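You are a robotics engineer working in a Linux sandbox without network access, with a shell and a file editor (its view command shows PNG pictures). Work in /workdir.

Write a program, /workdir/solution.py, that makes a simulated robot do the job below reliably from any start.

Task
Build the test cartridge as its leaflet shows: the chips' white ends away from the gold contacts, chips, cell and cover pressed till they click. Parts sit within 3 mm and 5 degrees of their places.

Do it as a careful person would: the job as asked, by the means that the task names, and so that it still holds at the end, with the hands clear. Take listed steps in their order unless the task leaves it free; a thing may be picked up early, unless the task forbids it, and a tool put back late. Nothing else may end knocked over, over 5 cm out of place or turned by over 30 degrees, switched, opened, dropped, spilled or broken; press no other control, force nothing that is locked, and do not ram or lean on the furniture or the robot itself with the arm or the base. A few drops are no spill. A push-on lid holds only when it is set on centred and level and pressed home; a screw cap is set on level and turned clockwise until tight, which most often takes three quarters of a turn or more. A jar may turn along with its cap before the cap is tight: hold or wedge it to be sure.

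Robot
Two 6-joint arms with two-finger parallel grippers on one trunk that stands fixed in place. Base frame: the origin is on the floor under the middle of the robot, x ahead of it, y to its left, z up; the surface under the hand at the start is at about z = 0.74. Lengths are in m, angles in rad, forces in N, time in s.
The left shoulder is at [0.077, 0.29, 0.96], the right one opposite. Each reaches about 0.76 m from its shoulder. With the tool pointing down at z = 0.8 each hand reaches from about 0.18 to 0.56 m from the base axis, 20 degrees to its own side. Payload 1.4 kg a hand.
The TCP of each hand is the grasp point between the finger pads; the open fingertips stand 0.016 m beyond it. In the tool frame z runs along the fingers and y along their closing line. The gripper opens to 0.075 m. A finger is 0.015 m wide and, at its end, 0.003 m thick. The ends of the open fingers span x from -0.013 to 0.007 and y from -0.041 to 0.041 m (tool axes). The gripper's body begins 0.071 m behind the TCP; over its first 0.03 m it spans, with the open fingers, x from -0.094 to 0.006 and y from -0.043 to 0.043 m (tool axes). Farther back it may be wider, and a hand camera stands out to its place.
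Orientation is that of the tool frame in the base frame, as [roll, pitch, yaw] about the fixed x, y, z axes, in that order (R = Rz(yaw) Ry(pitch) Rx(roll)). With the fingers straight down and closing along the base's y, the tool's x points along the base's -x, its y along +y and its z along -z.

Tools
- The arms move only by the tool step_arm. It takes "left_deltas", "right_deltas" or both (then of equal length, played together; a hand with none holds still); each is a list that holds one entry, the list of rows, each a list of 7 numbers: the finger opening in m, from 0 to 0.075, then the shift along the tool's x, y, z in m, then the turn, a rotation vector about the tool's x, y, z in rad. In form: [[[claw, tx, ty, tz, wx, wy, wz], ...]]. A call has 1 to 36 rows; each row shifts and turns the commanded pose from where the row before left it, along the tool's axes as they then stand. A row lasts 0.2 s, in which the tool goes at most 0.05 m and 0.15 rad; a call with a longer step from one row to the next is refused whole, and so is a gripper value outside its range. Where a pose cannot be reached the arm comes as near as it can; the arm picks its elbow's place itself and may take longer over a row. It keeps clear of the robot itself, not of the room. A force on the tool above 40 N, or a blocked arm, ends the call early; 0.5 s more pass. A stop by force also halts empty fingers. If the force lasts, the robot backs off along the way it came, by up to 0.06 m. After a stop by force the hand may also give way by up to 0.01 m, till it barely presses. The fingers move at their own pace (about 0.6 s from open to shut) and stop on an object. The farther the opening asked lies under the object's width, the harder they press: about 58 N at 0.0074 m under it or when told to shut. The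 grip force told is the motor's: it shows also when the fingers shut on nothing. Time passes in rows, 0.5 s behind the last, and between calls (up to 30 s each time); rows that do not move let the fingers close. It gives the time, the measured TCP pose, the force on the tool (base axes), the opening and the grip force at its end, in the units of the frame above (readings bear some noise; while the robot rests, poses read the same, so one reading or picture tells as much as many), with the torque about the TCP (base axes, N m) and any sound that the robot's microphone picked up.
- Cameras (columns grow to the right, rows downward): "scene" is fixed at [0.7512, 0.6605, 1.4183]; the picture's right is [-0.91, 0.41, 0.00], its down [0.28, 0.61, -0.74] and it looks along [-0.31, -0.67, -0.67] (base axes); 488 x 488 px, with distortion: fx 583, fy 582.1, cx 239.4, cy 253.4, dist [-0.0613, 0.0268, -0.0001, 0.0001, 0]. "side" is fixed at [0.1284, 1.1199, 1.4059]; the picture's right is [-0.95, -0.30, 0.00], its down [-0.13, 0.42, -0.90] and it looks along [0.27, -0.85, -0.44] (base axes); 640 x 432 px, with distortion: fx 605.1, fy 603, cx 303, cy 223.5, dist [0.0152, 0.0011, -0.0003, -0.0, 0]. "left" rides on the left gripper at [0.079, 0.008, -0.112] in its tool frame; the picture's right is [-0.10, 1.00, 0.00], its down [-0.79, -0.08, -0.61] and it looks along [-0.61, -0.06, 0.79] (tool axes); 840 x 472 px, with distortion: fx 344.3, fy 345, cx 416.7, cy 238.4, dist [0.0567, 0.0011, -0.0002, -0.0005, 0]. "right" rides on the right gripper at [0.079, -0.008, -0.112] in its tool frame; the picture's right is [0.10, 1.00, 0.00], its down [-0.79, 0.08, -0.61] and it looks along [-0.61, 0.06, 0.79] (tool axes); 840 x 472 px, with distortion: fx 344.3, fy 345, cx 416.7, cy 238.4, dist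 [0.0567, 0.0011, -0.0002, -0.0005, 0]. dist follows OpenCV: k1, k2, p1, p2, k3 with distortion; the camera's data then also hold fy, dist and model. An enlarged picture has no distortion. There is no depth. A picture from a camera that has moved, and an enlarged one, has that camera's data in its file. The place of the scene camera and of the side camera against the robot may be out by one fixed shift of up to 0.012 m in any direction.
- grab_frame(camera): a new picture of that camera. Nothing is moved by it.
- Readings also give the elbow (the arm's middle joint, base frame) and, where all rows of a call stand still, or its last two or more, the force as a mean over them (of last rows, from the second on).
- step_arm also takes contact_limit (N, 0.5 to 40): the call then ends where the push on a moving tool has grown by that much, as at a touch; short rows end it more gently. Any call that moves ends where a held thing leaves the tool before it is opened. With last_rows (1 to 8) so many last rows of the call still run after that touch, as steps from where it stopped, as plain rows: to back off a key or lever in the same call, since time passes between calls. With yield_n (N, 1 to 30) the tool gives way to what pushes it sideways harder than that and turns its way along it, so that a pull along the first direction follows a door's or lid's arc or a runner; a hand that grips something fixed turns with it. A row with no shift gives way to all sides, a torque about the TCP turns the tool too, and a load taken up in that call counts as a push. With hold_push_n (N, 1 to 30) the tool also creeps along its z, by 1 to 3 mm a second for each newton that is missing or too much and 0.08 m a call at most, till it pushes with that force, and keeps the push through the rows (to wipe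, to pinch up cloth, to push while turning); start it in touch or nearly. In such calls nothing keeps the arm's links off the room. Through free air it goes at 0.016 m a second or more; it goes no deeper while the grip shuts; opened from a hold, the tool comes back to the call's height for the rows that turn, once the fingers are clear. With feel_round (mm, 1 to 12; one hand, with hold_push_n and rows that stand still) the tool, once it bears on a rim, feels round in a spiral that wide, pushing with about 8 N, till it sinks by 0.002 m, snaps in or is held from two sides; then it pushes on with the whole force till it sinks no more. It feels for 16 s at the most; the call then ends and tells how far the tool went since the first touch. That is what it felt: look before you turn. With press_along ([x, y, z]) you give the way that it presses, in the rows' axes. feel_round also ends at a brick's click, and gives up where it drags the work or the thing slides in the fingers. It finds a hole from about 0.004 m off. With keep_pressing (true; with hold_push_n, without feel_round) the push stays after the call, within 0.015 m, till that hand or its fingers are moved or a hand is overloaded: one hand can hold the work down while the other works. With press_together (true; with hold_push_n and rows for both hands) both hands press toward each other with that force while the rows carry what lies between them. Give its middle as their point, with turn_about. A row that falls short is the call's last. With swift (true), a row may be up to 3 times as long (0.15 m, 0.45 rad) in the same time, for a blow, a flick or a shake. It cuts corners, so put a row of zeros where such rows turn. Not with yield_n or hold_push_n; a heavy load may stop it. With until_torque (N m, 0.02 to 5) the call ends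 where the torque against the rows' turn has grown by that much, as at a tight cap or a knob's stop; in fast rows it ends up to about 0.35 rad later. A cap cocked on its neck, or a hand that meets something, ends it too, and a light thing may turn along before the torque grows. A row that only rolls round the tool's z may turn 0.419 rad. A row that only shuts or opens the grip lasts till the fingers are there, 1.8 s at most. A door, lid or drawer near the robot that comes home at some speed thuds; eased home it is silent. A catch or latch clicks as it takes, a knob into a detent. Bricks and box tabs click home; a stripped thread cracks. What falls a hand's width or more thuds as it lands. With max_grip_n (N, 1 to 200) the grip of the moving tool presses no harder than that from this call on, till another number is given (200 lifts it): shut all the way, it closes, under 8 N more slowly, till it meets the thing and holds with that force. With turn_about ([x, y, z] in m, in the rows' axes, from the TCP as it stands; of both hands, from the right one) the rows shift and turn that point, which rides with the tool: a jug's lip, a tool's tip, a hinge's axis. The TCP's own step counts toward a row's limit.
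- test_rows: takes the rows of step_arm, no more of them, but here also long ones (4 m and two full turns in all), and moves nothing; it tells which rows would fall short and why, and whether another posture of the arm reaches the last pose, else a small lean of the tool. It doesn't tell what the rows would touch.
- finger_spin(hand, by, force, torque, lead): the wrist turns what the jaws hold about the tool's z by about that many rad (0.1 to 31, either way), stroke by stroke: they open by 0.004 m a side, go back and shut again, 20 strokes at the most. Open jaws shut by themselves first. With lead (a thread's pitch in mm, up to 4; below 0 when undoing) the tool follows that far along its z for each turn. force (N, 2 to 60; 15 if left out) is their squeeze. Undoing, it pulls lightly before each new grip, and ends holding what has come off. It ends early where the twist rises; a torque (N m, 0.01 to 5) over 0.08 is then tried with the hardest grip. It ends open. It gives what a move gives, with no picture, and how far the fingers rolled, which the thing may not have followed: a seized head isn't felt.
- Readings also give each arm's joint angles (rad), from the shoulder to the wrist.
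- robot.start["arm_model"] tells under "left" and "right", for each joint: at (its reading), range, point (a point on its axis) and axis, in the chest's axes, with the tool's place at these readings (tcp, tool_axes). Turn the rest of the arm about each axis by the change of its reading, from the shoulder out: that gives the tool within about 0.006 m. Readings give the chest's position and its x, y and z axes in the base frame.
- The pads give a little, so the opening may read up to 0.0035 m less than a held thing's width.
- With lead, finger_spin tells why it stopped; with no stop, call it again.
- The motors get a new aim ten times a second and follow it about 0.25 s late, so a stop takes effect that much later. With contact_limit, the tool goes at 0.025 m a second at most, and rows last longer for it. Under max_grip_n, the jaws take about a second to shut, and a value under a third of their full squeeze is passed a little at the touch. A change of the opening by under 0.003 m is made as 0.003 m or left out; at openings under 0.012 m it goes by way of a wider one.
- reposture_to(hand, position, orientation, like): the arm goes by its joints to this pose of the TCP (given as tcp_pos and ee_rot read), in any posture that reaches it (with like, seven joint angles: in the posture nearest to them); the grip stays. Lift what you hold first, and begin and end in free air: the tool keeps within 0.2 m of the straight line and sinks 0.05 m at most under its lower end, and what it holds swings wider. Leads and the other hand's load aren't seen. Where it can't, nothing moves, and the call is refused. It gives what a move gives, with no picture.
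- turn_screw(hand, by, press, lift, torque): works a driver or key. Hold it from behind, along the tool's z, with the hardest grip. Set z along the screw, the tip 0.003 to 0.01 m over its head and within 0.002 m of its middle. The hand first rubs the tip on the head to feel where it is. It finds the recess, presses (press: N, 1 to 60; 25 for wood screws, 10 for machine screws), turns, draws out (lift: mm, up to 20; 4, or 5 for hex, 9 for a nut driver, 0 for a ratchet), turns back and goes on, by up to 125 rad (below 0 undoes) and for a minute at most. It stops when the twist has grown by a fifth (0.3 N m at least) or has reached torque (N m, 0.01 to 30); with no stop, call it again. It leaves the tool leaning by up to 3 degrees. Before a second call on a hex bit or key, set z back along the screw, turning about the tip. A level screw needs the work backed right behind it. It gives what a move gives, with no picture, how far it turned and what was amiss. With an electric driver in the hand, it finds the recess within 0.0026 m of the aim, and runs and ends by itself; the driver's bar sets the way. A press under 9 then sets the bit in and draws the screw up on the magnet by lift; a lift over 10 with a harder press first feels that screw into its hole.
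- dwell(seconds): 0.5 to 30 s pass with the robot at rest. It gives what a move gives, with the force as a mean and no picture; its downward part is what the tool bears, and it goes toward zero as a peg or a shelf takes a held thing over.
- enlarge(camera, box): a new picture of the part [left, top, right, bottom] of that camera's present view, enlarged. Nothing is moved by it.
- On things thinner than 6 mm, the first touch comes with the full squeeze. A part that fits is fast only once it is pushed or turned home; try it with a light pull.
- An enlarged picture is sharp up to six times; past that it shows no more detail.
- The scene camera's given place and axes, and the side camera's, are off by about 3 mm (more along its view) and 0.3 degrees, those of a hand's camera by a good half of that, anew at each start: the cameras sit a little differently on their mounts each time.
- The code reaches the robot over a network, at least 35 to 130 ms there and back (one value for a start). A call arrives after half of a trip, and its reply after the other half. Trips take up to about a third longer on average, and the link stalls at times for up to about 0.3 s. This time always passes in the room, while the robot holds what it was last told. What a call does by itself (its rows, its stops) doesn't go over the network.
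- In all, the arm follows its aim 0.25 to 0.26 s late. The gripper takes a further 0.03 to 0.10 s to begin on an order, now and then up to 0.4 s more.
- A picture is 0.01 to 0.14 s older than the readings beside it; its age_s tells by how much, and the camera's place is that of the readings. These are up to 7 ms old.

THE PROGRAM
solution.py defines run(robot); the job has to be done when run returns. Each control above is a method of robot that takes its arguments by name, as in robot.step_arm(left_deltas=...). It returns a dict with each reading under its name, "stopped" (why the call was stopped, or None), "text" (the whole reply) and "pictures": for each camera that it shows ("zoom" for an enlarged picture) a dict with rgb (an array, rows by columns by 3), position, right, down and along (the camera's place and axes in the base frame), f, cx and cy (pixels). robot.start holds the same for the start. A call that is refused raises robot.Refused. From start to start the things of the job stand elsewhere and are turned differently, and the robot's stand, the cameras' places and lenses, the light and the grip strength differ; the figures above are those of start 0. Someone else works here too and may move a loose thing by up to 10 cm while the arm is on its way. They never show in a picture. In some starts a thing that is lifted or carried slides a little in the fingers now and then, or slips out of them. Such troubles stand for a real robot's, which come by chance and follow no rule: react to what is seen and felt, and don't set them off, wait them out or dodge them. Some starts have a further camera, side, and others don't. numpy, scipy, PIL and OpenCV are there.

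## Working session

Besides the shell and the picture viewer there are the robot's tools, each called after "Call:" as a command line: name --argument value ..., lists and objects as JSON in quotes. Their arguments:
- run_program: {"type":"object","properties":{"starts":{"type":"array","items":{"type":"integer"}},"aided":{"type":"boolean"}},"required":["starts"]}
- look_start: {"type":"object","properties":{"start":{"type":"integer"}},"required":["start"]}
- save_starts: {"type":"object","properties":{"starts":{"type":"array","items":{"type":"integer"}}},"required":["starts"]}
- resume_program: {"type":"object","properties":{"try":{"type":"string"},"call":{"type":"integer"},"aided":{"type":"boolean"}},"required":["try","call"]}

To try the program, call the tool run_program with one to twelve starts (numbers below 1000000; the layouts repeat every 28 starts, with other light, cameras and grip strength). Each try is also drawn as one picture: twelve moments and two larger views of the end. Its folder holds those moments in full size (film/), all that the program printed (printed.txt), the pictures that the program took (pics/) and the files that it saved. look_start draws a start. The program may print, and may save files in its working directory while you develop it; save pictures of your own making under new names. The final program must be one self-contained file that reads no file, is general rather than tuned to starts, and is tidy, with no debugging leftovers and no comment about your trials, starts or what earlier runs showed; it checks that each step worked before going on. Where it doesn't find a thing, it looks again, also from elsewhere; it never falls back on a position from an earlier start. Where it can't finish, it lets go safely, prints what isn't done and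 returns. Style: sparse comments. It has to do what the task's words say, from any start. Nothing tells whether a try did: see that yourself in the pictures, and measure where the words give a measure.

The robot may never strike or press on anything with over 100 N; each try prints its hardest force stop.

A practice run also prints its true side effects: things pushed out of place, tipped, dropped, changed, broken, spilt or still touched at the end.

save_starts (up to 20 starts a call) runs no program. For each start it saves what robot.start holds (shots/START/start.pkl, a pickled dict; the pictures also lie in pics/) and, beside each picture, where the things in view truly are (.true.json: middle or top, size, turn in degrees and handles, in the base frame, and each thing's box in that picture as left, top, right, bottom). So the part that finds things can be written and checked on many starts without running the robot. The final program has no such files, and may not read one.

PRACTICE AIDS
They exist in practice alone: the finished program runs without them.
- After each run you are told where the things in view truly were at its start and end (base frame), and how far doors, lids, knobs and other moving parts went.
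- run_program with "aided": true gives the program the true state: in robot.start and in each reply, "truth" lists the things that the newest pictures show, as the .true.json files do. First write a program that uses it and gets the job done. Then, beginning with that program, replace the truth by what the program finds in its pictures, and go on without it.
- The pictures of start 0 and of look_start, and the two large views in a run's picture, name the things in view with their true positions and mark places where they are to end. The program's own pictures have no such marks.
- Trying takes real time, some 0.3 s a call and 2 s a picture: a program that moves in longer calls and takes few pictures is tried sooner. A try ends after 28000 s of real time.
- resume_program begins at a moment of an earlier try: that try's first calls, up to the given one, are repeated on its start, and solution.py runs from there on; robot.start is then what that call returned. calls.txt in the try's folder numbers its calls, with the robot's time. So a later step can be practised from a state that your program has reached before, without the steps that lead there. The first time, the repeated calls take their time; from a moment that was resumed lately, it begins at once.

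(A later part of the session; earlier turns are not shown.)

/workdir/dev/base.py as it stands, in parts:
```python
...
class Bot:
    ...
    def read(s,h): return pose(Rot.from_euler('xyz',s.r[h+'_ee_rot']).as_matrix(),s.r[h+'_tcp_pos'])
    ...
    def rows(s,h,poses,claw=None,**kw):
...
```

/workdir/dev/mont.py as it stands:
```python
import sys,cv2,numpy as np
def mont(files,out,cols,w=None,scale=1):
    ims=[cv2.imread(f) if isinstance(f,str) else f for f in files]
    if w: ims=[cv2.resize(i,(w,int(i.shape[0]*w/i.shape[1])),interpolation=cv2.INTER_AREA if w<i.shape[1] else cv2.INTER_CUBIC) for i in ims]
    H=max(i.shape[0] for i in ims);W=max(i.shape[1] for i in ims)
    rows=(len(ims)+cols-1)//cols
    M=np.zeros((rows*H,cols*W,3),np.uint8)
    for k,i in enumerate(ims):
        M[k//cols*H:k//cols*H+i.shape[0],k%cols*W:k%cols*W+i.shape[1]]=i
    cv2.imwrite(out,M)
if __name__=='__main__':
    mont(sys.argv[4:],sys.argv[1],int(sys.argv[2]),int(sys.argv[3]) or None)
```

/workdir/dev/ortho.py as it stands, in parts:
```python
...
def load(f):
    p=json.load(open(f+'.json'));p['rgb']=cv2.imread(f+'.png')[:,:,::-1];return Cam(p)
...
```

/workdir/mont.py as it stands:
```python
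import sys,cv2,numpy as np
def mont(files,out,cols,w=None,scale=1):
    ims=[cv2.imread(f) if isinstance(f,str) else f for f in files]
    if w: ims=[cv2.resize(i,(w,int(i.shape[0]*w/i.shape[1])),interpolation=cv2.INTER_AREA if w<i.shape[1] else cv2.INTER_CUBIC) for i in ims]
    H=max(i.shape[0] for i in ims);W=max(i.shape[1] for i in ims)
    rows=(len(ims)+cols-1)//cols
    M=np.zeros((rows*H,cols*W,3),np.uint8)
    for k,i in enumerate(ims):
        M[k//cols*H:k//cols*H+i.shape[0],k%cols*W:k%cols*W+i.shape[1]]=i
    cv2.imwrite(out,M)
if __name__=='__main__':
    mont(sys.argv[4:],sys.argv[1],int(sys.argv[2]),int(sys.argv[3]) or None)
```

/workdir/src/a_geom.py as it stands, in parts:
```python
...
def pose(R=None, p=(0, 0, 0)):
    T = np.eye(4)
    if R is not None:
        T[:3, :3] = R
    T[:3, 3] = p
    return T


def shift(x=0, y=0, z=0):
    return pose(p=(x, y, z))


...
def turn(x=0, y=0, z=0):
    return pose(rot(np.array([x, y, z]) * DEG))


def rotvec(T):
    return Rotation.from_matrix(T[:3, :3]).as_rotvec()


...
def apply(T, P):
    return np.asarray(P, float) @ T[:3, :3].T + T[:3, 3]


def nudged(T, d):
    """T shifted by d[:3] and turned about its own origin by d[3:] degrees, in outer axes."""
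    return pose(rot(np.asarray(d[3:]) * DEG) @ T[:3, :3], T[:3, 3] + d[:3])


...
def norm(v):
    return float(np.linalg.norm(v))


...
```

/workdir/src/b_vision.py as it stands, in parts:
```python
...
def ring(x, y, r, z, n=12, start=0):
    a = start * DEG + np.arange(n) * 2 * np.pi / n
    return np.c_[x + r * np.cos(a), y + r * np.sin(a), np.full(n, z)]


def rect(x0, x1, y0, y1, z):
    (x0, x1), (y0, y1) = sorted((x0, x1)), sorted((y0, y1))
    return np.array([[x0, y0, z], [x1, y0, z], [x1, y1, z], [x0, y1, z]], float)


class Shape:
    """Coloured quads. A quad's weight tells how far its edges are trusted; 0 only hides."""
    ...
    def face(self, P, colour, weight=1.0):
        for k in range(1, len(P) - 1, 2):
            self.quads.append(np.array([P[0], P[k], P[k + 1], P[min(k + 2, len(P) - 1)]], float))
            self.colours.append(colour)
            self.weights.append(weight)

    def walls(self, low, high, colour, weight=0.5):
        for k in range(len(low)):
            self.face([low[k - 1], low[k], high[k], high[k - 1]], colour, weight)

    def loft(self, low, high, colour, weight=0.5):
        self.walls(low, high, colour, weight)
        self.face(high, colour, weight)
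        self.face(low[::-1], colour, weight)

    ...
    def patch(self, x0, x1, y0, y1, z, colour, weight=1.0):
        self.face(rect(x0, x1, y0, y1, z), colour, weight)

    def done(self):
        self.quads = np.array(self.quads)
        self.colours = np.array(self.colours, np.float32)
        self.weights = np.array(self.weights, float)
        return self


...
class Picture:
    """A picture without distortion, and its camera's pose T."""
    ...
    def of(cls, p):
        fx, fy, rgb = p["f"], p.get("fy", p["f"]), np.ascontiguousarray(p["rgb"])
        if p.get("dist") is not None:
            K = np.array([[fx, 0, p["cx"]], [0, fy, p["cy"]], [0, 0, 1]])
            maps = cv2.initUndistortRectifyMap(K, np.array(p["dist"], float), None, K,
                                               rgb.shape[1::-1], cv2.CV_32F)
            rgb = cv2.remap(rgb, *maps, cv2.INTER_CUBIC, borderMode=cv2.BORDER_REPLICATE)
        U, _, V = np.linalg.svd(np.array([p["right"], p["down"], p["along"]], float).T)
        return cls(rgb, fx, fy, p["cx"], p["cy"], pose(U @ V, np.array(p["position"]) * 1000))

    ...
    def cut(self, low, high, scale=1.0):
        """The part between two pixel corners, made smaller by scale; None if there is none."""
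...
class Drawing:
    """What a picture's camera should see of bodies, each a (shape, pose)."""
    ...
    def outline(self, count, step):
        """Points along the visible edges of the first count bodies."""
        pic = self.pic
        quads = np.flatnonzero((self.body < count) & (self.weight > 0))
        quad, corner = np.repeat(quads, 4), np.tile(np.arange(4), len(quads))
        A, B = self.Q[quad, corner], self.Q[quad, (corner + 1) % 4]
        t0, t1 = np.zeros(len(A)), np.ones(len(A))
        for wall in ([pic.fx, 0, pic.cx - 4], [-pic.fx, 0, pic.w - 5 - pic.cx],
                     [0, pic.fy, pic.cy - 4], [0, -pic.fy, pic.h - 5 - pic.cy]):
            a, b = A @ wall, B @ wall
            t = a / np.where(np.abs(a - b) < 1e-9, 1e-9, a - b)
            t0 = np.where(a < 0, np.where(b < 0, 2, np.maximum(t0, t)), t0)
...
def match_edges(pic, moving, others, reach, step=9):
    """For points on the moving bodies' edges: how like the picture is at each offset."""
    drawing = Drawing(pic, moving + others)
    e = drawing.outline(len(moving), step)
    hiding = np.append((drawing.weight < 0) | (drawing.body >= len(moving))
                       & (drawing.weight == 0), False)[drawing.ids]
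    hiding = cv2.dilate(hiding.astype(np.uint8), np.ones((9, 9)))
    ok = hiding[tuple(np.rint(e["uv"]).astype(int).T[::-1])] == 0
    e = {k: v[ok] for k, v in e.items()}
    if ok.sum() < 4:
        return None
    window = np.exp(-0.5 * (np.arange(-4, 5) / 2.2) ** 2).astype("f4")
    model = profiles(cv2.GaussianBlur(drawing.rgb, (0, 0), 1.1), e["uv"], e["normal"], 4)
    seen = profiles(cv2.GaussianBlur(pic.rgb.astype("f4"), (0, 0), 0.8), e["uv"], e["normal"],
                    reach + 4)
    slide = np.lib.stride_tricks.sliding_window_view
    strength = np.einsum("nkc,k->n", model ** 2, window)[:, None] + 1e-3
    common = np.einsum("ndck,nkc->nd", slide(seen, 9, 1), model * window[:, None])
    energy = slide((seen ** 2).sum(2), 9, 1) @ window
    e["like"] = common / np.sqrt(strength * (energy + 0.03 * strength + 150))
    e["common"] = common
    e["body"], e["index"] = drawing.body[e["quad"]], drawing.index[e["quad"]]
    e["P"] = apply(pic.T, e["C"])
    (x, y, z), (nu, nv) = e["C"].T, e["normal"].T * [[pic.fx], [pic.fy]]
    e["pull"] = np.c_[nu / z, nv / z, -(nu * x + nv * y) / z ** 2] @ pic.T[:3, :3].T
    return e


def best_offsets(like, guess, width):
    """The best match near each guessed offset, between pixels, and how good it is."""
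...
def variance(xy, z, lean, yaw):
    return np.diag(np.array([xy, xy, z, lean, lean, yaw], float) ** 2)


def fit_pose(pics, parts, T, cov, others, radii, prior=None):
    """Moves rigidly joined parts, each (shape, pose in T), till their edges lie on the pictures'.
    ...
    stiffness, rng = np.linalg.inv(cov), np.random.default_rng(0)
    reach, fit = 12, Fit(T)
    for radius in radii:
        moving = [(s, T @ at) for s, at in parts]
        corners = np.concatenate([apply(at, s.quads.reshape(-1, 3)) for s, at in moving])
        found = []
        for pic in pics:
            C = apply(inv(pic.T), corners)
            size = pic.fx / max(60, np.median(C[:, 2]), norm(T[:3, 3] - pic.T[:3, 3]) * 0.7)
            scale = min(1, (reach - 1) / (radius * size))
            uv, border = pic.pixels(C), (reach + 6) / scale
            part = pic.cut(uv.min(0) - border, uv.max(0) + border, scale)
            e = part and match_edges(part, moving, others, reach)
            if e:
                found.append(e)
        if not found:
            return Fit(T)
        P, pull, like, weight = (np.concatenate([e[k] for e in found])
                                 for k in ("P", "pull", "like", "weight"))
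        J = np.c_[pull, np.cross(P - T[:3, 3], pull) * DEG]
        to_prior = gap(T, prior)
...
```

View /workdir/view/a.png

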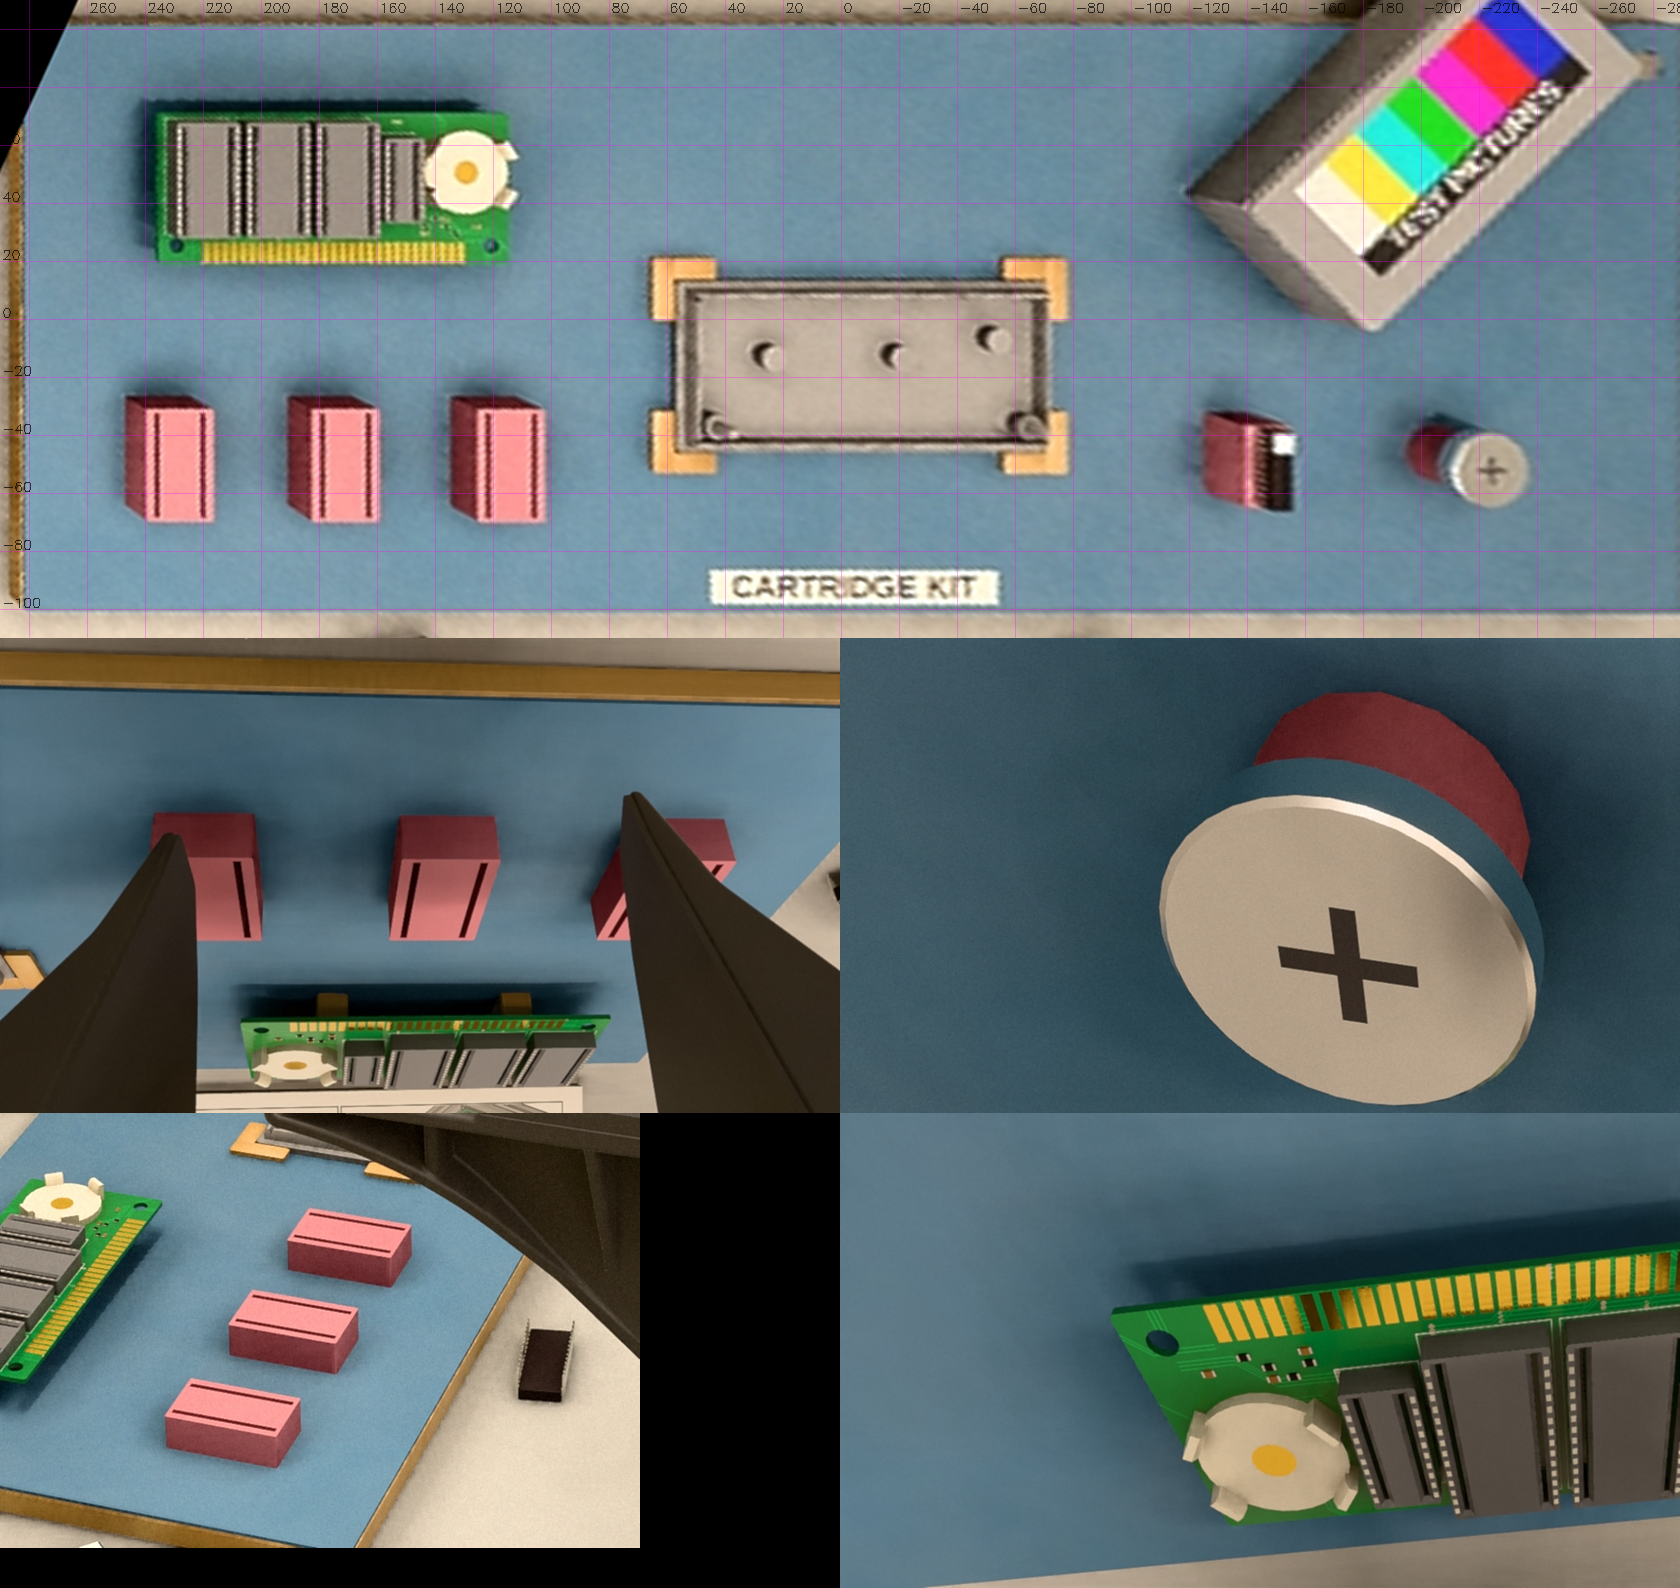

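```bash
cd /workdir; cat > dev/pshapes.py <<'E'
import sys,os,pickle,json
for f in ('a_geom','b_vision'): exec(open(f'/workdir/src/{f}.py').read())
np.set_printoptions(precision=2,suppress=True,linewidth=170)
BLACK,WHITE,GREY,TIN=(28,22,20),(240,235,225),(150,145,140),(190,185,170)
MAT,WOOD,PINK,GREEN,GOLD=(85,130,165),(215,160,85),(225,120,130),(25,135,55),(235,180,50)
TABLE=(200,195,185)
P0=dict(
 kit_h=11,mat_t=.8,mat_in=1,foam_l=19.3,foam_w=11.3,foam_h=12,foam_y=125,foam_p=55,foam_x=-45,slot_y=7.62,slot_w=.8,slot_l=18,
 lfoam_l=14.3,lfoam_w=7.5,lab_x0=-98,lab_x1=-86,lab_y=50,jig_xo=36.7,jig_xi=29.5,jig_xe=15.6,jig_yo=69.7,jig_yi=62.5,jig_ye=48.3,jig_h=3,stand_r=9,stand_h=10,rail_y=30,rail_w=5,rail_l=20,
 sh_t=3,sh_l=62,sh_w=29,rim_xo=26.6,rim_xi=25.5,rim_yo=59.6,rim_yi=58.5,rim_h=8,rim_ch=.6,rim_cz=5.5,post_h=8,post_r=4,p1x=3,p1y=31,p2x=3,p2y=-12,p3x=9,p3y=-45,peg_x=-19.5,peg_y=52.5,peg_r=2,peg_r2=1.1,peg_z=11,peg_h=13,base_r=4,
 pcb_t=1.6,hole_r=2.5,so_x=4,so_y=45,so_p=23.5,so_l=19.2,so_w=10.5,so_h=6,ss_x=4,ss_y=-21.5,ss_l=14.1,ss_w=6.7,mouth=1.4,throat=.65,cham=1,mouth_l=1.1,sq_y=2.05,sq_w=.5,sq_l=.6,
 ho_x=6,ho_y=-42.5,ho_r=13.8,ho_h=3.6,dot_r=4,dot_h=.1,tab_i=12.4,tab_o=14.4,tab_w=3,tab_h=8,tab_c=1,tab_z=6,con_x=-18.3,con_p=3.05,con_w=1.05,
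 ch_l=18.3,ch_w=6.95,ch_z0=5.2,ch_z1=9.6,lb_z=.3,lb_w=6.6,wh0=11.8,wh1=17.8,co0=-17.7,co1=10.6,pin_t=.3,pin_w=.3,sho_w=.75,sho_z0=3.8,sho_z1=7.2,sho_o=.35,
 lo_l=13.2,lo_w=3.15,lwh0=6.5,lwh1=12.6,llb_w=2.8,
 ce_r=12.2,ce_h=5,ce_b=.5,pl_l=4.5,pl_w=.8,pl_z=.1,
 cv_l=62,cv_w=29,cv_h=19.5,cv_lip=12,cv_open=50,cl_x0=-20,cl_x1=22,cl_xm=-9,cl_y=47,cl_z=.1,
)
def kit_shape(p):
    s=Shape()
    s.patch(-900,900,-1500,1500,-p.kit_h,TABLE,.001)
    s.box(-100,100,-280,280,-p.kit_h,-p.mat_t,(190,145,75),.3)
    i=p.mat_in
    s.box(-100+i,100-i,-280+i,280-i,-p.mat_t,0,MAT,1)
    s.patch(p.lab_x0,p.lab_x1,-p.lab_y,p.lab_y,.1,WHITE)
    for k in range(3):
        x,y=p.foam_x,p.foam_y+k*p.foam_p
        s.box(x-p.foam_l,x+p.foam_l,y-p.foam_w,y+p.foam_w,0,p.foam_h,PINK,.7)
        for d in (-1,1): s.patch(x-p.slot_l,x+p.slot_l,y+d*p.slot_y-p.slot_w,y+d*p.slot_y+p.slot_w,p.foam_h+.02,(50,10,12))
    s.box(-45-p.lfoam_l,-45+p.lfoam_l,-125-p.lfoam_w,-125+p.lfoam_w,0,p.foam_h,PINK,.7)
    s.loft(ring(-45,-195,p.stand_r,0,16),ring(-45,-195,p.stand_r,p.stand_h,16),PINK)
    for a,b in itertools.product((-1,1),repeat=2):
        s.box(-15+a*p.jig_xi,-15+a*p.jig_xo,b*p.jig_ye,b*p.jig_yi,0,p.jig_h,WOOD,.7)
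        s.box(-15+a*p.jig_xe,-15+a*p.jig_xo,b*p.jig_yi,b*p.jig_yo,0,p.jig_h,WOOD,.7)
    for b in (-1,1): s.box(48-p.rail_l,48+p.rail_l,185+b*p.rail_y-p.rail_w,185+b*p.rail_y+p.rail_w,0,12,WOOD,.1)
    return s.done()
def shell_shape(p):
    s=Shape()
    s.box(-p.sh_w,p.sh_w,-p.sh_l,p.sh_l,0,p.sh_t,GREY)
    o=lambda d,z:rect(-p.rim_xo-d,p.rim_xo+d,-p.rim_yo-d,p.rim_yo+d,z)
    inner=lambda z:rect(-p.rim_xi,p.rim_xi,-p.rim_yi,p.rim_yi,z)
    s.walls(o(p.rim_ch,p.sh_t),o(p.rim_ch,p.rim_cz),GREY,.3);s.walls(o(p.rim_ch,p.rim_cz),o(0,p.rim_h),GREY,.3);s.walls(o(0,p.rim_h),inner(p.rim_h),GREY);s.walls(inner(p.rim_h),inner(p.sh_t),GREY,.3)
    for x,y in ((p.p1x,p.p1y),(p.p2x,p.p2y),(p.p3x,p.p3y)):
        s.loft(ring(x,y,p.post_r,p.sh_t),ring(x,y,p.post_r,p.post_h),GREY)
    for y in (-p.peg_y,p.peg_y):
        x=p.peg_x
        s.loft(ring(x,y,p.base_r,p.sh_t),ring(x,y,p.base_r,p.post_h),GREY)
        s.walls(ring(x,y,p.peg_r,p.post_h),ring(x,y,p.peg_r,p.peg_z),GREY)
        s.loft(ring(x,y,p.peg_r,p.peg_z),ring(x,y,p.peg_r2,p.peg_h),GREY)
    return s.done()
def board_shape(p):
    s=Shape();t=p.pcb_t;C=(105,100,100)
    s.box(-25,25,-58,58,0,t,GREEN,.7)
    for y in (-p.peg_y,p.peg_y): s.face(ring(p.peg_x,y,p.hole_r,t+.02,16),(20,45,60),.5)
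    for k in range(-14,15): s.patch(-24.9,p.con_x,k*p.con_p-p.con_w,k*p.con_p+p.con_w,t+.03,GOLD,.3)
    for x,y,l,w,row,n in [(p.so_x,p.so_y-k*p.so_p,p.so_l,p.so_w,7.62,14) for k in range(3)]+[(p.ss_x,p.ss_y,p.ss_l,p.ss_w,3.81,10)]:
        h=p.so_h;m=l-p.mouth_l
        s.walls(rect(x-l,x+l,y-w,y+w,t),rect(x-l,x+l,y-w,y+w,h),C)
        s.patch(x-m,x+m,y-row+p.mouth,y+row-p.mouth,h,C,.5)
        for d in (-1,1):
            s.patch(x+d*m,x+d*l,y-w,y+w,h,C,.5)
            s.patch(x-m,x+m,y+d*(row+p.mouth),y+d*w,h,C,.5)
            c=y+d*row;e=m-p.mouth+p.throat
            neck=lambda z:rect(x-e,x+e,c-p.throat,c+p.throat,z)
            s.walls(rect(x-m,x+m,c-p.mouth,c+p.mouth,h),neck(h-p.cham),(85,80,80),.3)
            s.walls(neck(h-p.cham),neck(t),BLACK,.5);s.face(neck(t+.05),BLACK)
            for k in range(n):
                u=x+(k-(n-1)/2)*2.54;v=c+d*p.sq_y
                s.patch(u-p.sq_l,u+p.sq_l,v-p.sq_w,v+p.sq_w,h+.03,(215,205,190))
    CR=(225,215,195)
    s.loft(ring(p.ho_x,p.ho_y,p.ho_r,t,20),ring(p.ho_x,p.ho_y,p.ho_r,p.ho_h,20),CR)
    s.face(ring(p.ho_x,p.ho_y,p.dot_r,p.ho_h+p.dot_h,20),GOLD)
    for a in (45,135,225,315):
        T=shift(p.ho_x,p.ho_y)@turn(z=a)
        r=lambda i,z:apply(T,rect(i,p.tab_o,-p.tab_w,p.tab_w,z))
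        s.walls(r(p.tab_i,t),r(p.tab_i,p.tab_z),CR,.3);s.loft(r(p.tab_i,p.tab_z),r(p.tab_i+p.tab_c,p.tab_h),CR,.3)
    return s.done()
def chip_shape(p,colour):
    s=Shape()
    l,w,row,n=(p.ch_l,p.ch_w,7.62,14) if colour else (p.lo_l,p.lo_w,3.81,10)
    s.box(-l,l,-w,w,p.ch_z0,p.ch_z1,BLACK,.8)
    z=p.ch_z1+p.lb_z
    if colour:
        s.patch(p.wh0,p.wh1,-p.lb_w,p.lb_w,z,WHITE);s.patch(p.co0,p.co1,-p.lb_w,p.lb_w,z,colour)
    else: s.patch(p.lwh0,p.lwh1,-p.llb_w,p.llb_w,z,WHITE)
    for k,d in itertools.product(range(n),(-1,1)):
        x=(k-(n-1)/2)*2.54
        s.box(x-p.sho_w,x+p.sho_w,d*w,d*(row+p.sho_o),p.sho_z0,p.sho_z1,TIN,.4)
        s.box(x-p.pin_w,x+p.pin_w,d*(row-p.pin_t),d*(row+p.pin_t),0,p.sho_z0,TIN,.15)
    return s.done()
def cell_shape(p):
    s=Shape();S=(205,200,190)
    s.walls(ring(0,0,p.ce_r,0,32),ring(0,0,p.ce_r,p.ce_h-p.ce_b,32),(90,115,135),.05)
    s.loft(ring(0,0,p.ce_r,p.ce_h-p.ce_b,32),ring(0,0,p.ce_r-p.ce_b,p.ce_h,32),S,1)
    z=p.ce_h+p.pl_z
    s.patch(-p.pl_l,p.pl_l,-p.pl_w,p.pl_w,z,(55,48,45));s.patch(-p.pl_w,p.pl_w,-p.pl_l,p.pl_l,z+.01,(55,48,45))
    return s.done()
def cover_shape(p):
    s=Shape();w,l,h=p.cv_w,p.cv_l,p.cv_h
    s.box(-w,w,-l,l,p.cv_lip,h,GREY,.7)
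    s.box(w-2,w,-l,l,0,p.cv_lip,GREY,.3)
    for d in (-1,1):
        s.box(-w,w-2,d*l,d*(l-2),0,p.cv_lip,GREY,.3);s.box(-w,2-w,d*(l-2),d*p.cv_open,0,p.cv_lip,GREY,.3)
    s.patch(p.cl_x0,p.cl_xm,-p.cl_y,p.cl_y,h+p.cl_z,BLACK)
    for k,c in enumerate([(20,30,200),(220,25,20),(220,25,200),(25,200,35),(25,205,205),(230,220,25),WHITE]):
        s.patch(p.cl_xm,p.cl_x1,p.cl_y*(2*k/7-1),p.cl_y*(2*(k+1)/7-1),h+p.cl_z,c)
    return s.done()
from types import SimpleNamespace as NS
MAKE=dict(kit=kit_shape,shell=shell_shape,board=board_shape,red=lambda p:chip_shape(p,(215,30,15)),yellow=lambda p:chip_shape(p,(235,190,25)),blue=lambda p:chip_shape(p,(20,80,200)),logic=lambda p:chip_shape(p,None),cell=cell_shape,cover=cover_shape)
def make(P): p=NS(**P);return {k:f(p) for k,f in MAKE.items()}
def finger_shape(d):
    s=Shape()
    r=lambda x0,t,z:rect(x0,7,0,d*t,z)
    s.loft(r(-45,9,-22),r(-6,2.5,16),BLACK,0)
    s.loft(r(-94,32,-66),r(-45,9,-22),BLACK,0)
    return s.done()
FING={d:finger_shape(d) for d in (-1,1)}
_s=Shape();_s.box(-94,8,-70,70,-101,-62,BLACK,0);PALM=_s.done()
def hand_bodies(T,w): return [(FING[d],T@shift(y=d*w/2)) for d in (-1,1)]+[(PALM,T)]
def overlay(pic,bodies,count=None,scale=1):
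    d=Drawing(pic,bodies);e=d.outline(count or len(bodies),4)
    im=cv2.resize(pic.rgb[:,:,::-1],None,fx=scale,fy=scale).copy()
    for u,v in np.rint((e['uv']+.5)*scale-.5).astype(int): im[v,u]=(255,0,255)
    return im,np.clip(d.rgb[:,:,::-1],0,255).astype('u1')
E
cat > dev/calib0.py <<'E'
from pshapes import *
from mont import mont
import time
L=[e for e in pickle.load(open('/workdir/runs/007_start0/log.pkl','rb')) if e['kind']=='pic']
S=make(P0)
O=dict(kit=shift(525,20,751),shell=shift(510,20,751),board=shift(573,205,763),red=shift(508,334,740)@turn(z=136+90),blue=shift(401,173,749.9)@turn(z=100)@turn(x=180),yellow=shift(398,-62,749.9)@turn(z=-69)@turn(x=180),logic=shift(480,-105,758),cell=shift(480,-175,761),cover=shift(591,-155,751)@turn(z=45))
views=[]
for e in L[2:]:
    if e['tag']=='wide': views.append(dict(cam=e['cam'],pics=[],e=e))
    views[-1]['pics'].append(Picture.of(e['p']))
ims=[]
for v in views:
    t=time.time()
    pic=v['pics'][0];T0=pic.T;h=v['cam']
    if h in HANDS:
        R=v['e']['read'][h].copy();R[:3,3]*=1000
        v['mount']=inv(T0)@R
        others=hand_bodies(R,75);piv=pose(p=R[:3,3]);cov=variance(8,8,3,3);rad=(40,20,8,3,1.5)
    else: others=[];piv=shift(520,20,750);cov=variance(10,10,.4,.4);rad=(25,8,3)
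    f=fit_pose([pic],[(S[k],inv(piv)@O[k]) for k in O],piv,cov,others,rad)
    v['T']=piv@inv(f.T)@T0;v['read']=T0
    print(h,round(f.score,2),f.points,gap(f.T,piv),round(time.time()-t,2))
    pic.T=v['T']
    ims.append(overlay(pic,[(S[k],O[k]) for k in O])[0])
pickle.dump((views,O),open('/workdir/dev/views.pkl','wb'))
mont([ims[i] for i in (0,3,10,13,16,20)],'/workdir/view/a.png',2)
E
rm -f view/a.png; python3 dev/calib0.py
```

```text
left 0.69 811 [-0.75 -2.75 -3.43  0.25  1.64 -0.46] 0.12
left 0.76 1336 [-2.78  1.31 -2.96 -0.02  0.73 -0.21] 0.1
left 0.63 732 [-2.89 -3.96 -1.33 -0.53  1.45 -1.61] 0.09
left 0.6 554 [-1.07 -3.65 -3.11 -0.65  0.94 -0.87] 0.1
left 0.56 448 [ 0.12 -2.11 -3.51 -1.51  1.43 -0.45] 0.08
left 0.66 842 [-1.58 -7.89 -4.9  -0.96  0.71 -0.54] 0.11
left 0.0 0 [0. 0. 0. 0. 0. 0.] 0.0
left 0.64 968 [ 1.53  1.52 -2.47 -0.03  1.69 -0.84] 0.09
left 0.64 553 [-2.53  0.05 -2.24  0.14  0.64 -0.45] 0.08
left 0.68 612 [ 1.27 -1.57 -0.15 -0.51  1.51 -0.59] 0.09
left 0.59 1001 [ 0.85  2.24 -4.34  0.51  1.92 -0.91] 0.1
left 0.73 424 [-3.41  0.44 -4.36  0.75  0.5  -0.27] 0.07
left 0.68 611 [ 0.06  1.02 -6.33  1.05  0.96 -0.5 ] 0.09
right 0.73 765 [ 0.07 -5.22 -6.53 -2.57  1.72  1.25] 0.09
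right 0.67 551 [ 2.32 -2.4  -6.24 -2.2   1.2   1.43] 0.1
right 0.63 677 [ 2.9  -5.14 -8.02 -2.63  1.42  1.09] 0.1
right 0.63 376 [-0.52 -2.17 -7.63 -2.27  2.48  1.38] 0.09
right 0.63 718 [ 1.24 -1.24 -8.62 -2.4   1.58  1.18] 0.1
right 0.62 583 [ 2.13 -5.03 -7.66 -3.22  1.2   0.93] 0.11
right 0.67 409 [-0.06 -1.81 -8.27 -2.77  0.04  1.03] 0.1
scene 0.8 568 [ -9.88   0.65 -15.19   0.01  -0.11   0.04] 0.05
side 0.6 242 [-5.3  -7.78 -9.82  0.01  0.3  -0.12] 0.05
```

View /workdir/view/a.png

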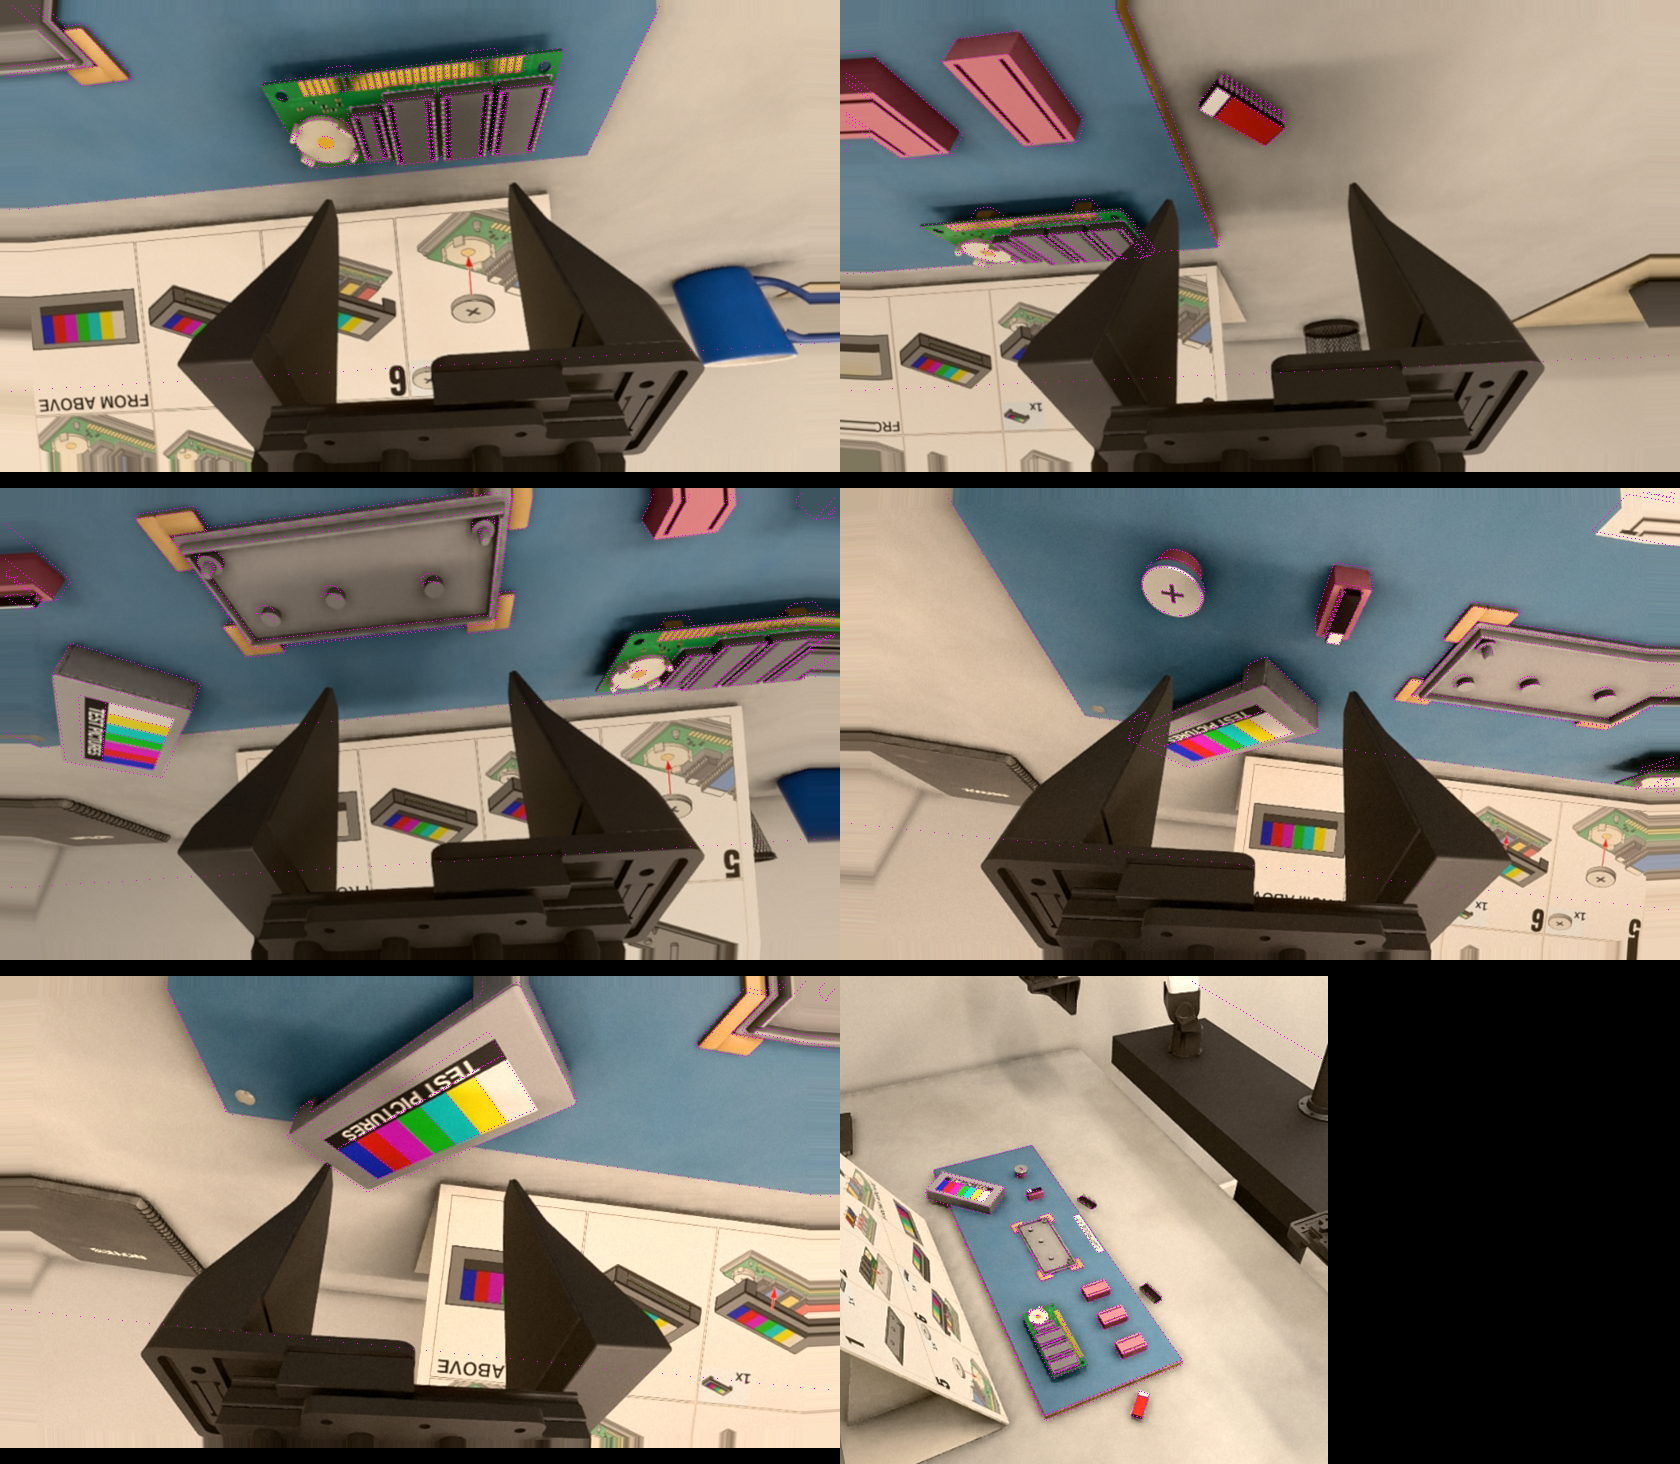

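```bash
cd /workdir; python3 - <<'E'
s=open('src/b_vision.py').read()
s=s.replace('''        fx, fy, rgb = p["f"], p.get("fy", p["f"]), np.ascontiguousarray(p["rgb"])
        if p.get("dist") is not None:
            K = np.array([[fx, 0, p["cx"]], [0, fy, p["cy"]], [0, 0, 1]])
            maps = cv2.initUndistortRectifyMap(K, np.array(p["dist"], float), None, K,
                                               rgb.shape[1::-1], cv2.CV_32F)
''','''        fx, fy, rgb = p["f"], p.get("fy", p["f"]), np.ascontiguousarray(p["rgb"])
        if p.get("dist") is not None:
            K = np.array([[fx, 0, p["cx"]], [0, fy, p["cy"]], [0, 0, 1]])
            crop = 1 + max(0, p["dist"][0]) * 0.8 * (p["cx"] ** 2 + p["cy"] ** 2) / fx ** 2
            fx, fy = fx * crop, fy * crop
            maps = cv2.initUndistortRectifyMap(K, np.array(p["dist"], float), None,
                                               K * [crop, crop, 1], rgb.shape[1::-1], cv2.CV_32F)
''')
s=s.replace('''            part = pic.cut(uv.min(0) - border, uv.max(0) + border, scale)
''','''            if C[:, 2].min() < 5:
                uv = np.array([[0, 0], [pic.w, pic.h]])
            part = pic.cut(uv.min(0) - border, uv.max(0) + border, scale)
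''')
s=s.replace('''            size = pic.fx / max(60, np.median(C[:, 2]), norm(T[:3, 3] - pic.T[:3, 3]) * 0.7)
''','''            size = pic.fx / max(60, norm(T[:3, 3] - pic.T[:3, 3]))
''')
s=s.replace('''        quads = np.flatnonzero((self.body < count) & (self.weight > 0))''','''        quads = np.flatnonzero((self.body < count) & (self.weight > 0.01))''')
s=s.replace('''    hiding = np.append((drawing.weight < 0) | (drawing.body >= len(moving))
                       & (drawing.weight == 0), False)[drawing.ids]''','''    hiding = np.append(drawing.weight == 0, False)[drawing.ids]''')
open('src/b_vision.py','w').write(s)
E
cat > dev/calib1.py <<'E'
from pshapes import *
from mont import mont
def bundle(views,O,P,fixed,sched,prior=None):
    names=list(O);keys=[k for k in P if k not in fixed];nv=len(views)
    O0={k:v.copy() for k,v in O.items()};prior=prior or P0
    for it,rad in enumerate(sched):
        S=make(P);dV={}
        for j,k in enumerate(keys):
            S2=make({**P,k:P[k]+.01})
            for n in names:
                d=(S2[n].quads-S[n].quads)/.01
                if np.abs(d).max()>0: dV.setdefault(n,[]).append((j,d))
        N=6*nv+6*len(names)+len(keys);rows=[]
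        for vi,v in enumerate(views):
            others=hand_bodies(v['T']@v['mount'],75) if 'mount' in v else []
            for pic in v['pics']:
                pic.T=v['T'];dist=160 if 'mount' in v else 900
                sc=min(1,11/(rad*pic.fx/dist));part=pic.cut((0,0),(pic.w,pic.h),sc)
                e=match_edges(part,[(S[n],O[n]) for n in names],others,12,7)
                if e is None: continue
                J=np.zeros((len(e['P']),N))
                piv=v['T'][:3,3]
                J[:,6*vi:6*vi+6]=-np.c_[e['pull'],np.cross(e['P']-piv,e['pull'])*DEG]
                for bi,n in enumerate(names):
                    m=e['body']==bi
                    J[m,6*nv+6*bi:6*nv+6*bi+6]=np.c_[e['pull'][m],np.cross(e['P'][m]-O[n][:3,3],e['pull'][m])*DEG]
                    t=e['t'][m][:,None];pl=e['pull'][m]@O[n][:3,:3]
                    for j,d in dV.get(n,[]):
                        dp=d[e['index'][m],e['corner'][m]]*(1-t)+d[e['index'][m],(e['corner'][m]+1)%4]*t
                        J[m,6*nv+6*len(names)+j]=(dp*pl).sum(1)
                rows.append((J,e['like'],e['weight']*(1 if pic.fx>500 else .5),e['body']))
        J,like,wt,body=(np.concatenate(x) for x in zip(*rows))
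        K=np.zeros(N);g=np.zeros(N);K[:6*nv]=.01
        for bi,n in enumerate(names):
            s=np.array({'kit':[1e-4]*6,'shell':[.3,.3,1e-3,1e-3,1e-3,.1],'board':[.3,.3,.2,.01,.01,.1],'cell':[1,1,.01,.01,.01,5],'logic':[1,1,.5,.5,.5,1]}.get(n,[2,2,.3,.1,.1,2] if n!='cover' else [2,2,.01,.1,.1,2]))
            sl=slice(6*nv+6*bi,6*nv+6*bi+6);K[sl]=10/s**2;g[sl]=gap(O[n],O0[n])
        K[-len(keys):]=3;g[-len(keys):]=[prior[k]-P[k] for k in keys]
        d=np.zeros(N)
        for width in (5,3,2,1.5,1.2):
            off,good=best_offsets(like,J@d,width*1.5)
            w=wt*(good.clip(.4,1)-.4)/.6/(1+((off-J@d)/width)**2)**2
            H=(J.T*w)@J+np.diag(K);d=np.linalg.solve(H,(J.T*w)@off+K*g)
        r=off-J@d;hit=(good>.6)&(abs(r)<1.5)
        print(it,len(r),'rms',np.sqrt((w*r*r).sum()/w.sum()).round(2),{n:round((hit*wt)[body==i].sum()/max(1,wt[body==i].sum()),2).item() for i,n in enumerate(names)},flush=True)
        for vi,v in enumerate(views): v['T']=nudged(v['T'],d[6*vi:6*vi+6])
        for bi,n in enumerate(names): O[n]=nudged(O[n],d[6*nv+6*bi:6*nv+6*bi+6])
        for j,k in enumerate(keys): P[k]+=d[-len(keys)+j]
    sd=np.sqrt(np.diag(np.linalg.inv(H)))[-len(keys):]
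    print(', '.join(f'{k}={P[k]:.2f}'+('?' if s>.1 else '') for k,s in zip(keys,sd)))
    for n in names: print(n,O[n][:3,3],rotvec(O[n])/DEG)
if __name__=='__main__':
    views,O=pickle.load(open('/workdir/dev/views.pkl','rb'));P=dict(P0)
    bundle(views,O,P,['slot_y'],[4,4,3,2,2,1.5,1,1,.5,.5,.3])
    pickle.dump((views,O,P),open('/workdir/dev/views1.pkl','wb'))
    S=make(P);ims=[]
    for vi,pi in ((1,2),(5,1),(10,2),(14,1),(17,1),(7,2),(13,2),(9,1)):
        pic=views[vi]['pics'][pi];pic.T=views[vi]['T'];ims.append(overlay(pic,[(S[k],O[k]) for k in O])[0])
    mont(ims,'/workdir/view/a.png',2)
E
rm -f view/a.png; python3 dev/calib0.py | sed -n 7p; rm view/a.png; time python3 dev/calib1.py
```

```text
left 0.79 151 [-1.42 -6.56 -2.33  2.6  -2.41 -0.63] 0.06
0 60715 rms 0.36 {'kit': 0.86, 'shell': 0.81, 'board': 0.77, 'red': 0.75, 'blue': 0.78, 'yellow': 0.74, 'logic': 0.61, 'cell': 0.8, 'cover': 0.81}
1 61493 rms 0.3 {'kit': 0.89, 'shell': 0.85, 'board': 0.84, 'red': 0.82, 'blue': 0.85, 'yellow': 0.75, 'logic': 0.63, 'cell': 0.79, 'cover': 0.83}
2 70153 rms 0.31 {'kit': 0.87, 'shell': 0.83, 'board': 0.85, 'red': 0.82, 'blue': 0.86, 'yellow': 0.78, 'logic': 0.63, 'cell': 0.76, 'cover': 0.82}
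3 80518 rms 0.33 {'kit': 0.87, 'shell': 0.8, 'board': 0.84, 'red': 0.79, 'blue': 0.82, 'yellow': 0.78, 'logic': 0.63, 'cell': 0.77, 'cover': 0.82}
4 80755 rms 0.32 {'kit': 0.87, 'shell': 0.8, 'board': 0.85, 'red': 0.79, 'blue': 0.82, 'yellow': 0.8, 'logic': 0.65, 'cell': 0.77, 'cover': 0.82}
5 83464 rms 0.32 {'kit': 0.87, 'shell': 0.79, 'board': 0.86, 'red': 0.79, 'blue': 0.82, 'yellow': 0.8, 'logic': 0.62, 'cell': 0.78, 'cover': 0.82}
6 88805 rms 0.34 {'kit': 0.86, 'shell': 0.78, 'board': 0.85, 'red': 0.79, 'blue': 0.8, 'yellow': 0.79, 'logic': 0.55, 'cell': 0.76, 'cover': 0.82}
7 88290 rms 0.33 {'kit': 0.86, 'shell': 0.78, 'board': 0.85, 'red': 0.79, 'blue': 0.82, 'yellow': 0.77, 'logic': 0.61, 'cell': 0.77, 'cover': 0.82}
8 89991 rms 0.34 {'kit': 0.86, 'shell': 0.78, 'board': 0.85, 'red': 0.8, 'blue': 0.81, 'yellow': 0.77, 'logic': 0.6, 'cell': 0.77, 'cover': 0.82}
9 89890 rms 0.34 {'kit': 0.86, 'shell': 0.78, 'board': 0.85, 'red': 0.8, 'blue': 0.81, 'yellow': 0.78, 'logic': 0.6, 'cell': 0.78, 'cover': 0.82}
10 89816 rms 0.34 {'kit': 0.86, 'shell': 0.78, 'board': 0.85, 'red': 0.8, 'blue': 0.81, 'yellow': 0.77, 'logic': 0.61, 'cell': 0.79, 'cover': 0.82}
kit_h=10.19, mat_t=1.33, mat_in=0.27, foam_l=18.69, foam_w=11.10, foam_h=12.12, foam_y=124.84, foam_p=54.94, foam_x=-44.79, slot_w=0.80, slot_l=17.33, lfoam_l=13.66, lfoam_w=7.32, lab_x0=-96.73, lab_x1=-85.47, lab_y=48.35, jig_xo=36.40, jig_xi=29.42, jig_xe=15.37, jig_yo=69.44, jig_yi=62.37, jig_ye=48.31, jig_h=2.44, stand_r=9.57, stand_h=9.99?, rail_y=29.99?, rail_w=4.98?, rail_l=20.00?, sh_t=2.77, sh_l=62.02, sh_w=29.04, rim_xo=25.72, rim_xi=24.62, rim_yo=58.77, rim_yi=57.64, rim_h=7.16, rim_ch=0.69, rim_cz=4.64, post_h=7.03, post_r=4.18, p1x=4.02, p1y=32.97, p2x=4.04, p2y=-10.07, p3x=10.10, p3y=-42.09, peg_x=-18.98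, peg_y=52.00, peg_r=2.24, peg_r2=1.40, peg_z=10.28, peg_h=13.23, base_r=4.20, pcb_t=1.72, hole_r=2.55, so_x=3.97, so_y=45.00, so_p=22.99, so_l=18.99, so_w=10.27, so_h=7.38, ss_x=3.98, ss_y=-19.49, ss_l=13.91, ss_w=6.43, mouth=1.33, throat=0.49, cham=0.84, mouth_l=0.77, sq_y=1.91, sq_w=0.42, sq_l=0.67, ho_x=5.99, ho_y=-42.00, ho_r=13.62, ho_h=4.13, dot_r=4.01, dot_h=0.02, tab_i=12.61, tab_o=15.28, tab_w=0.62, tab_h=7.75, tab_c=1.06, tab_z=5.88?, con_x=-18.00, con_p=3.00, con_w=1.08, ch_l=18.22, ch_w=7.08, ch_z0=5.50, ch_z1=9.70, lb_z=0.39, lb_w=6.82, wh0=11.51, wh1=17.66, co0=-17.43, co1=10.25, pin_t=0.28, pin_w=0.33, sho_w=0.75, sho_z0=5.18, sho_z1=7.76, sho_o=0.26, lo_l=13.16, lo_w=3.67, lwh0=6.41, lwh1=12.55, llb_w=2.66, ce_r=12.32, ce_h=4.68, ce_b=0.11, pl_l=4.55, pl_w=0.84, pl_z=0.36, cv_l=62.07, cv_w=29.04, cv_h=19.14, cv_lip=11.99?, cv_open=49.99?, cl_x0=-16.91, cl_x1=22.99, cl_xm=-7.03, cl_y=47.98, cl_z=0.56
kit [525.  20. 751.] [-0. -0. -0.]
shell [510.02  20.02 751.  ] [ 0.   -0.   -0.02]
board [572.99 204.89 763.11] [ 0.   -0.    0.04]
red [508.22 333.63 740.05] [  -0.01   -0.02 -133.99]
blue [401.6  172.42 750.17] [-115.23 -138.28    0.03]
yellow [397.81 -62.28 749.82] [ 148.21 -102.14   -0.  ]
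logic [ 480.02 -105.38  757.74] [-0.15 -0.15 -0.05]
cell [ 479.95 -175.06  761.  ] [ 0.    0.   -0.12]
cover [ 590.94 -155.06  751.  ] [ 0.04 -0.02 44.63]
real	0m36.220s
user	0m45.649s
sys	0m3.234s
```

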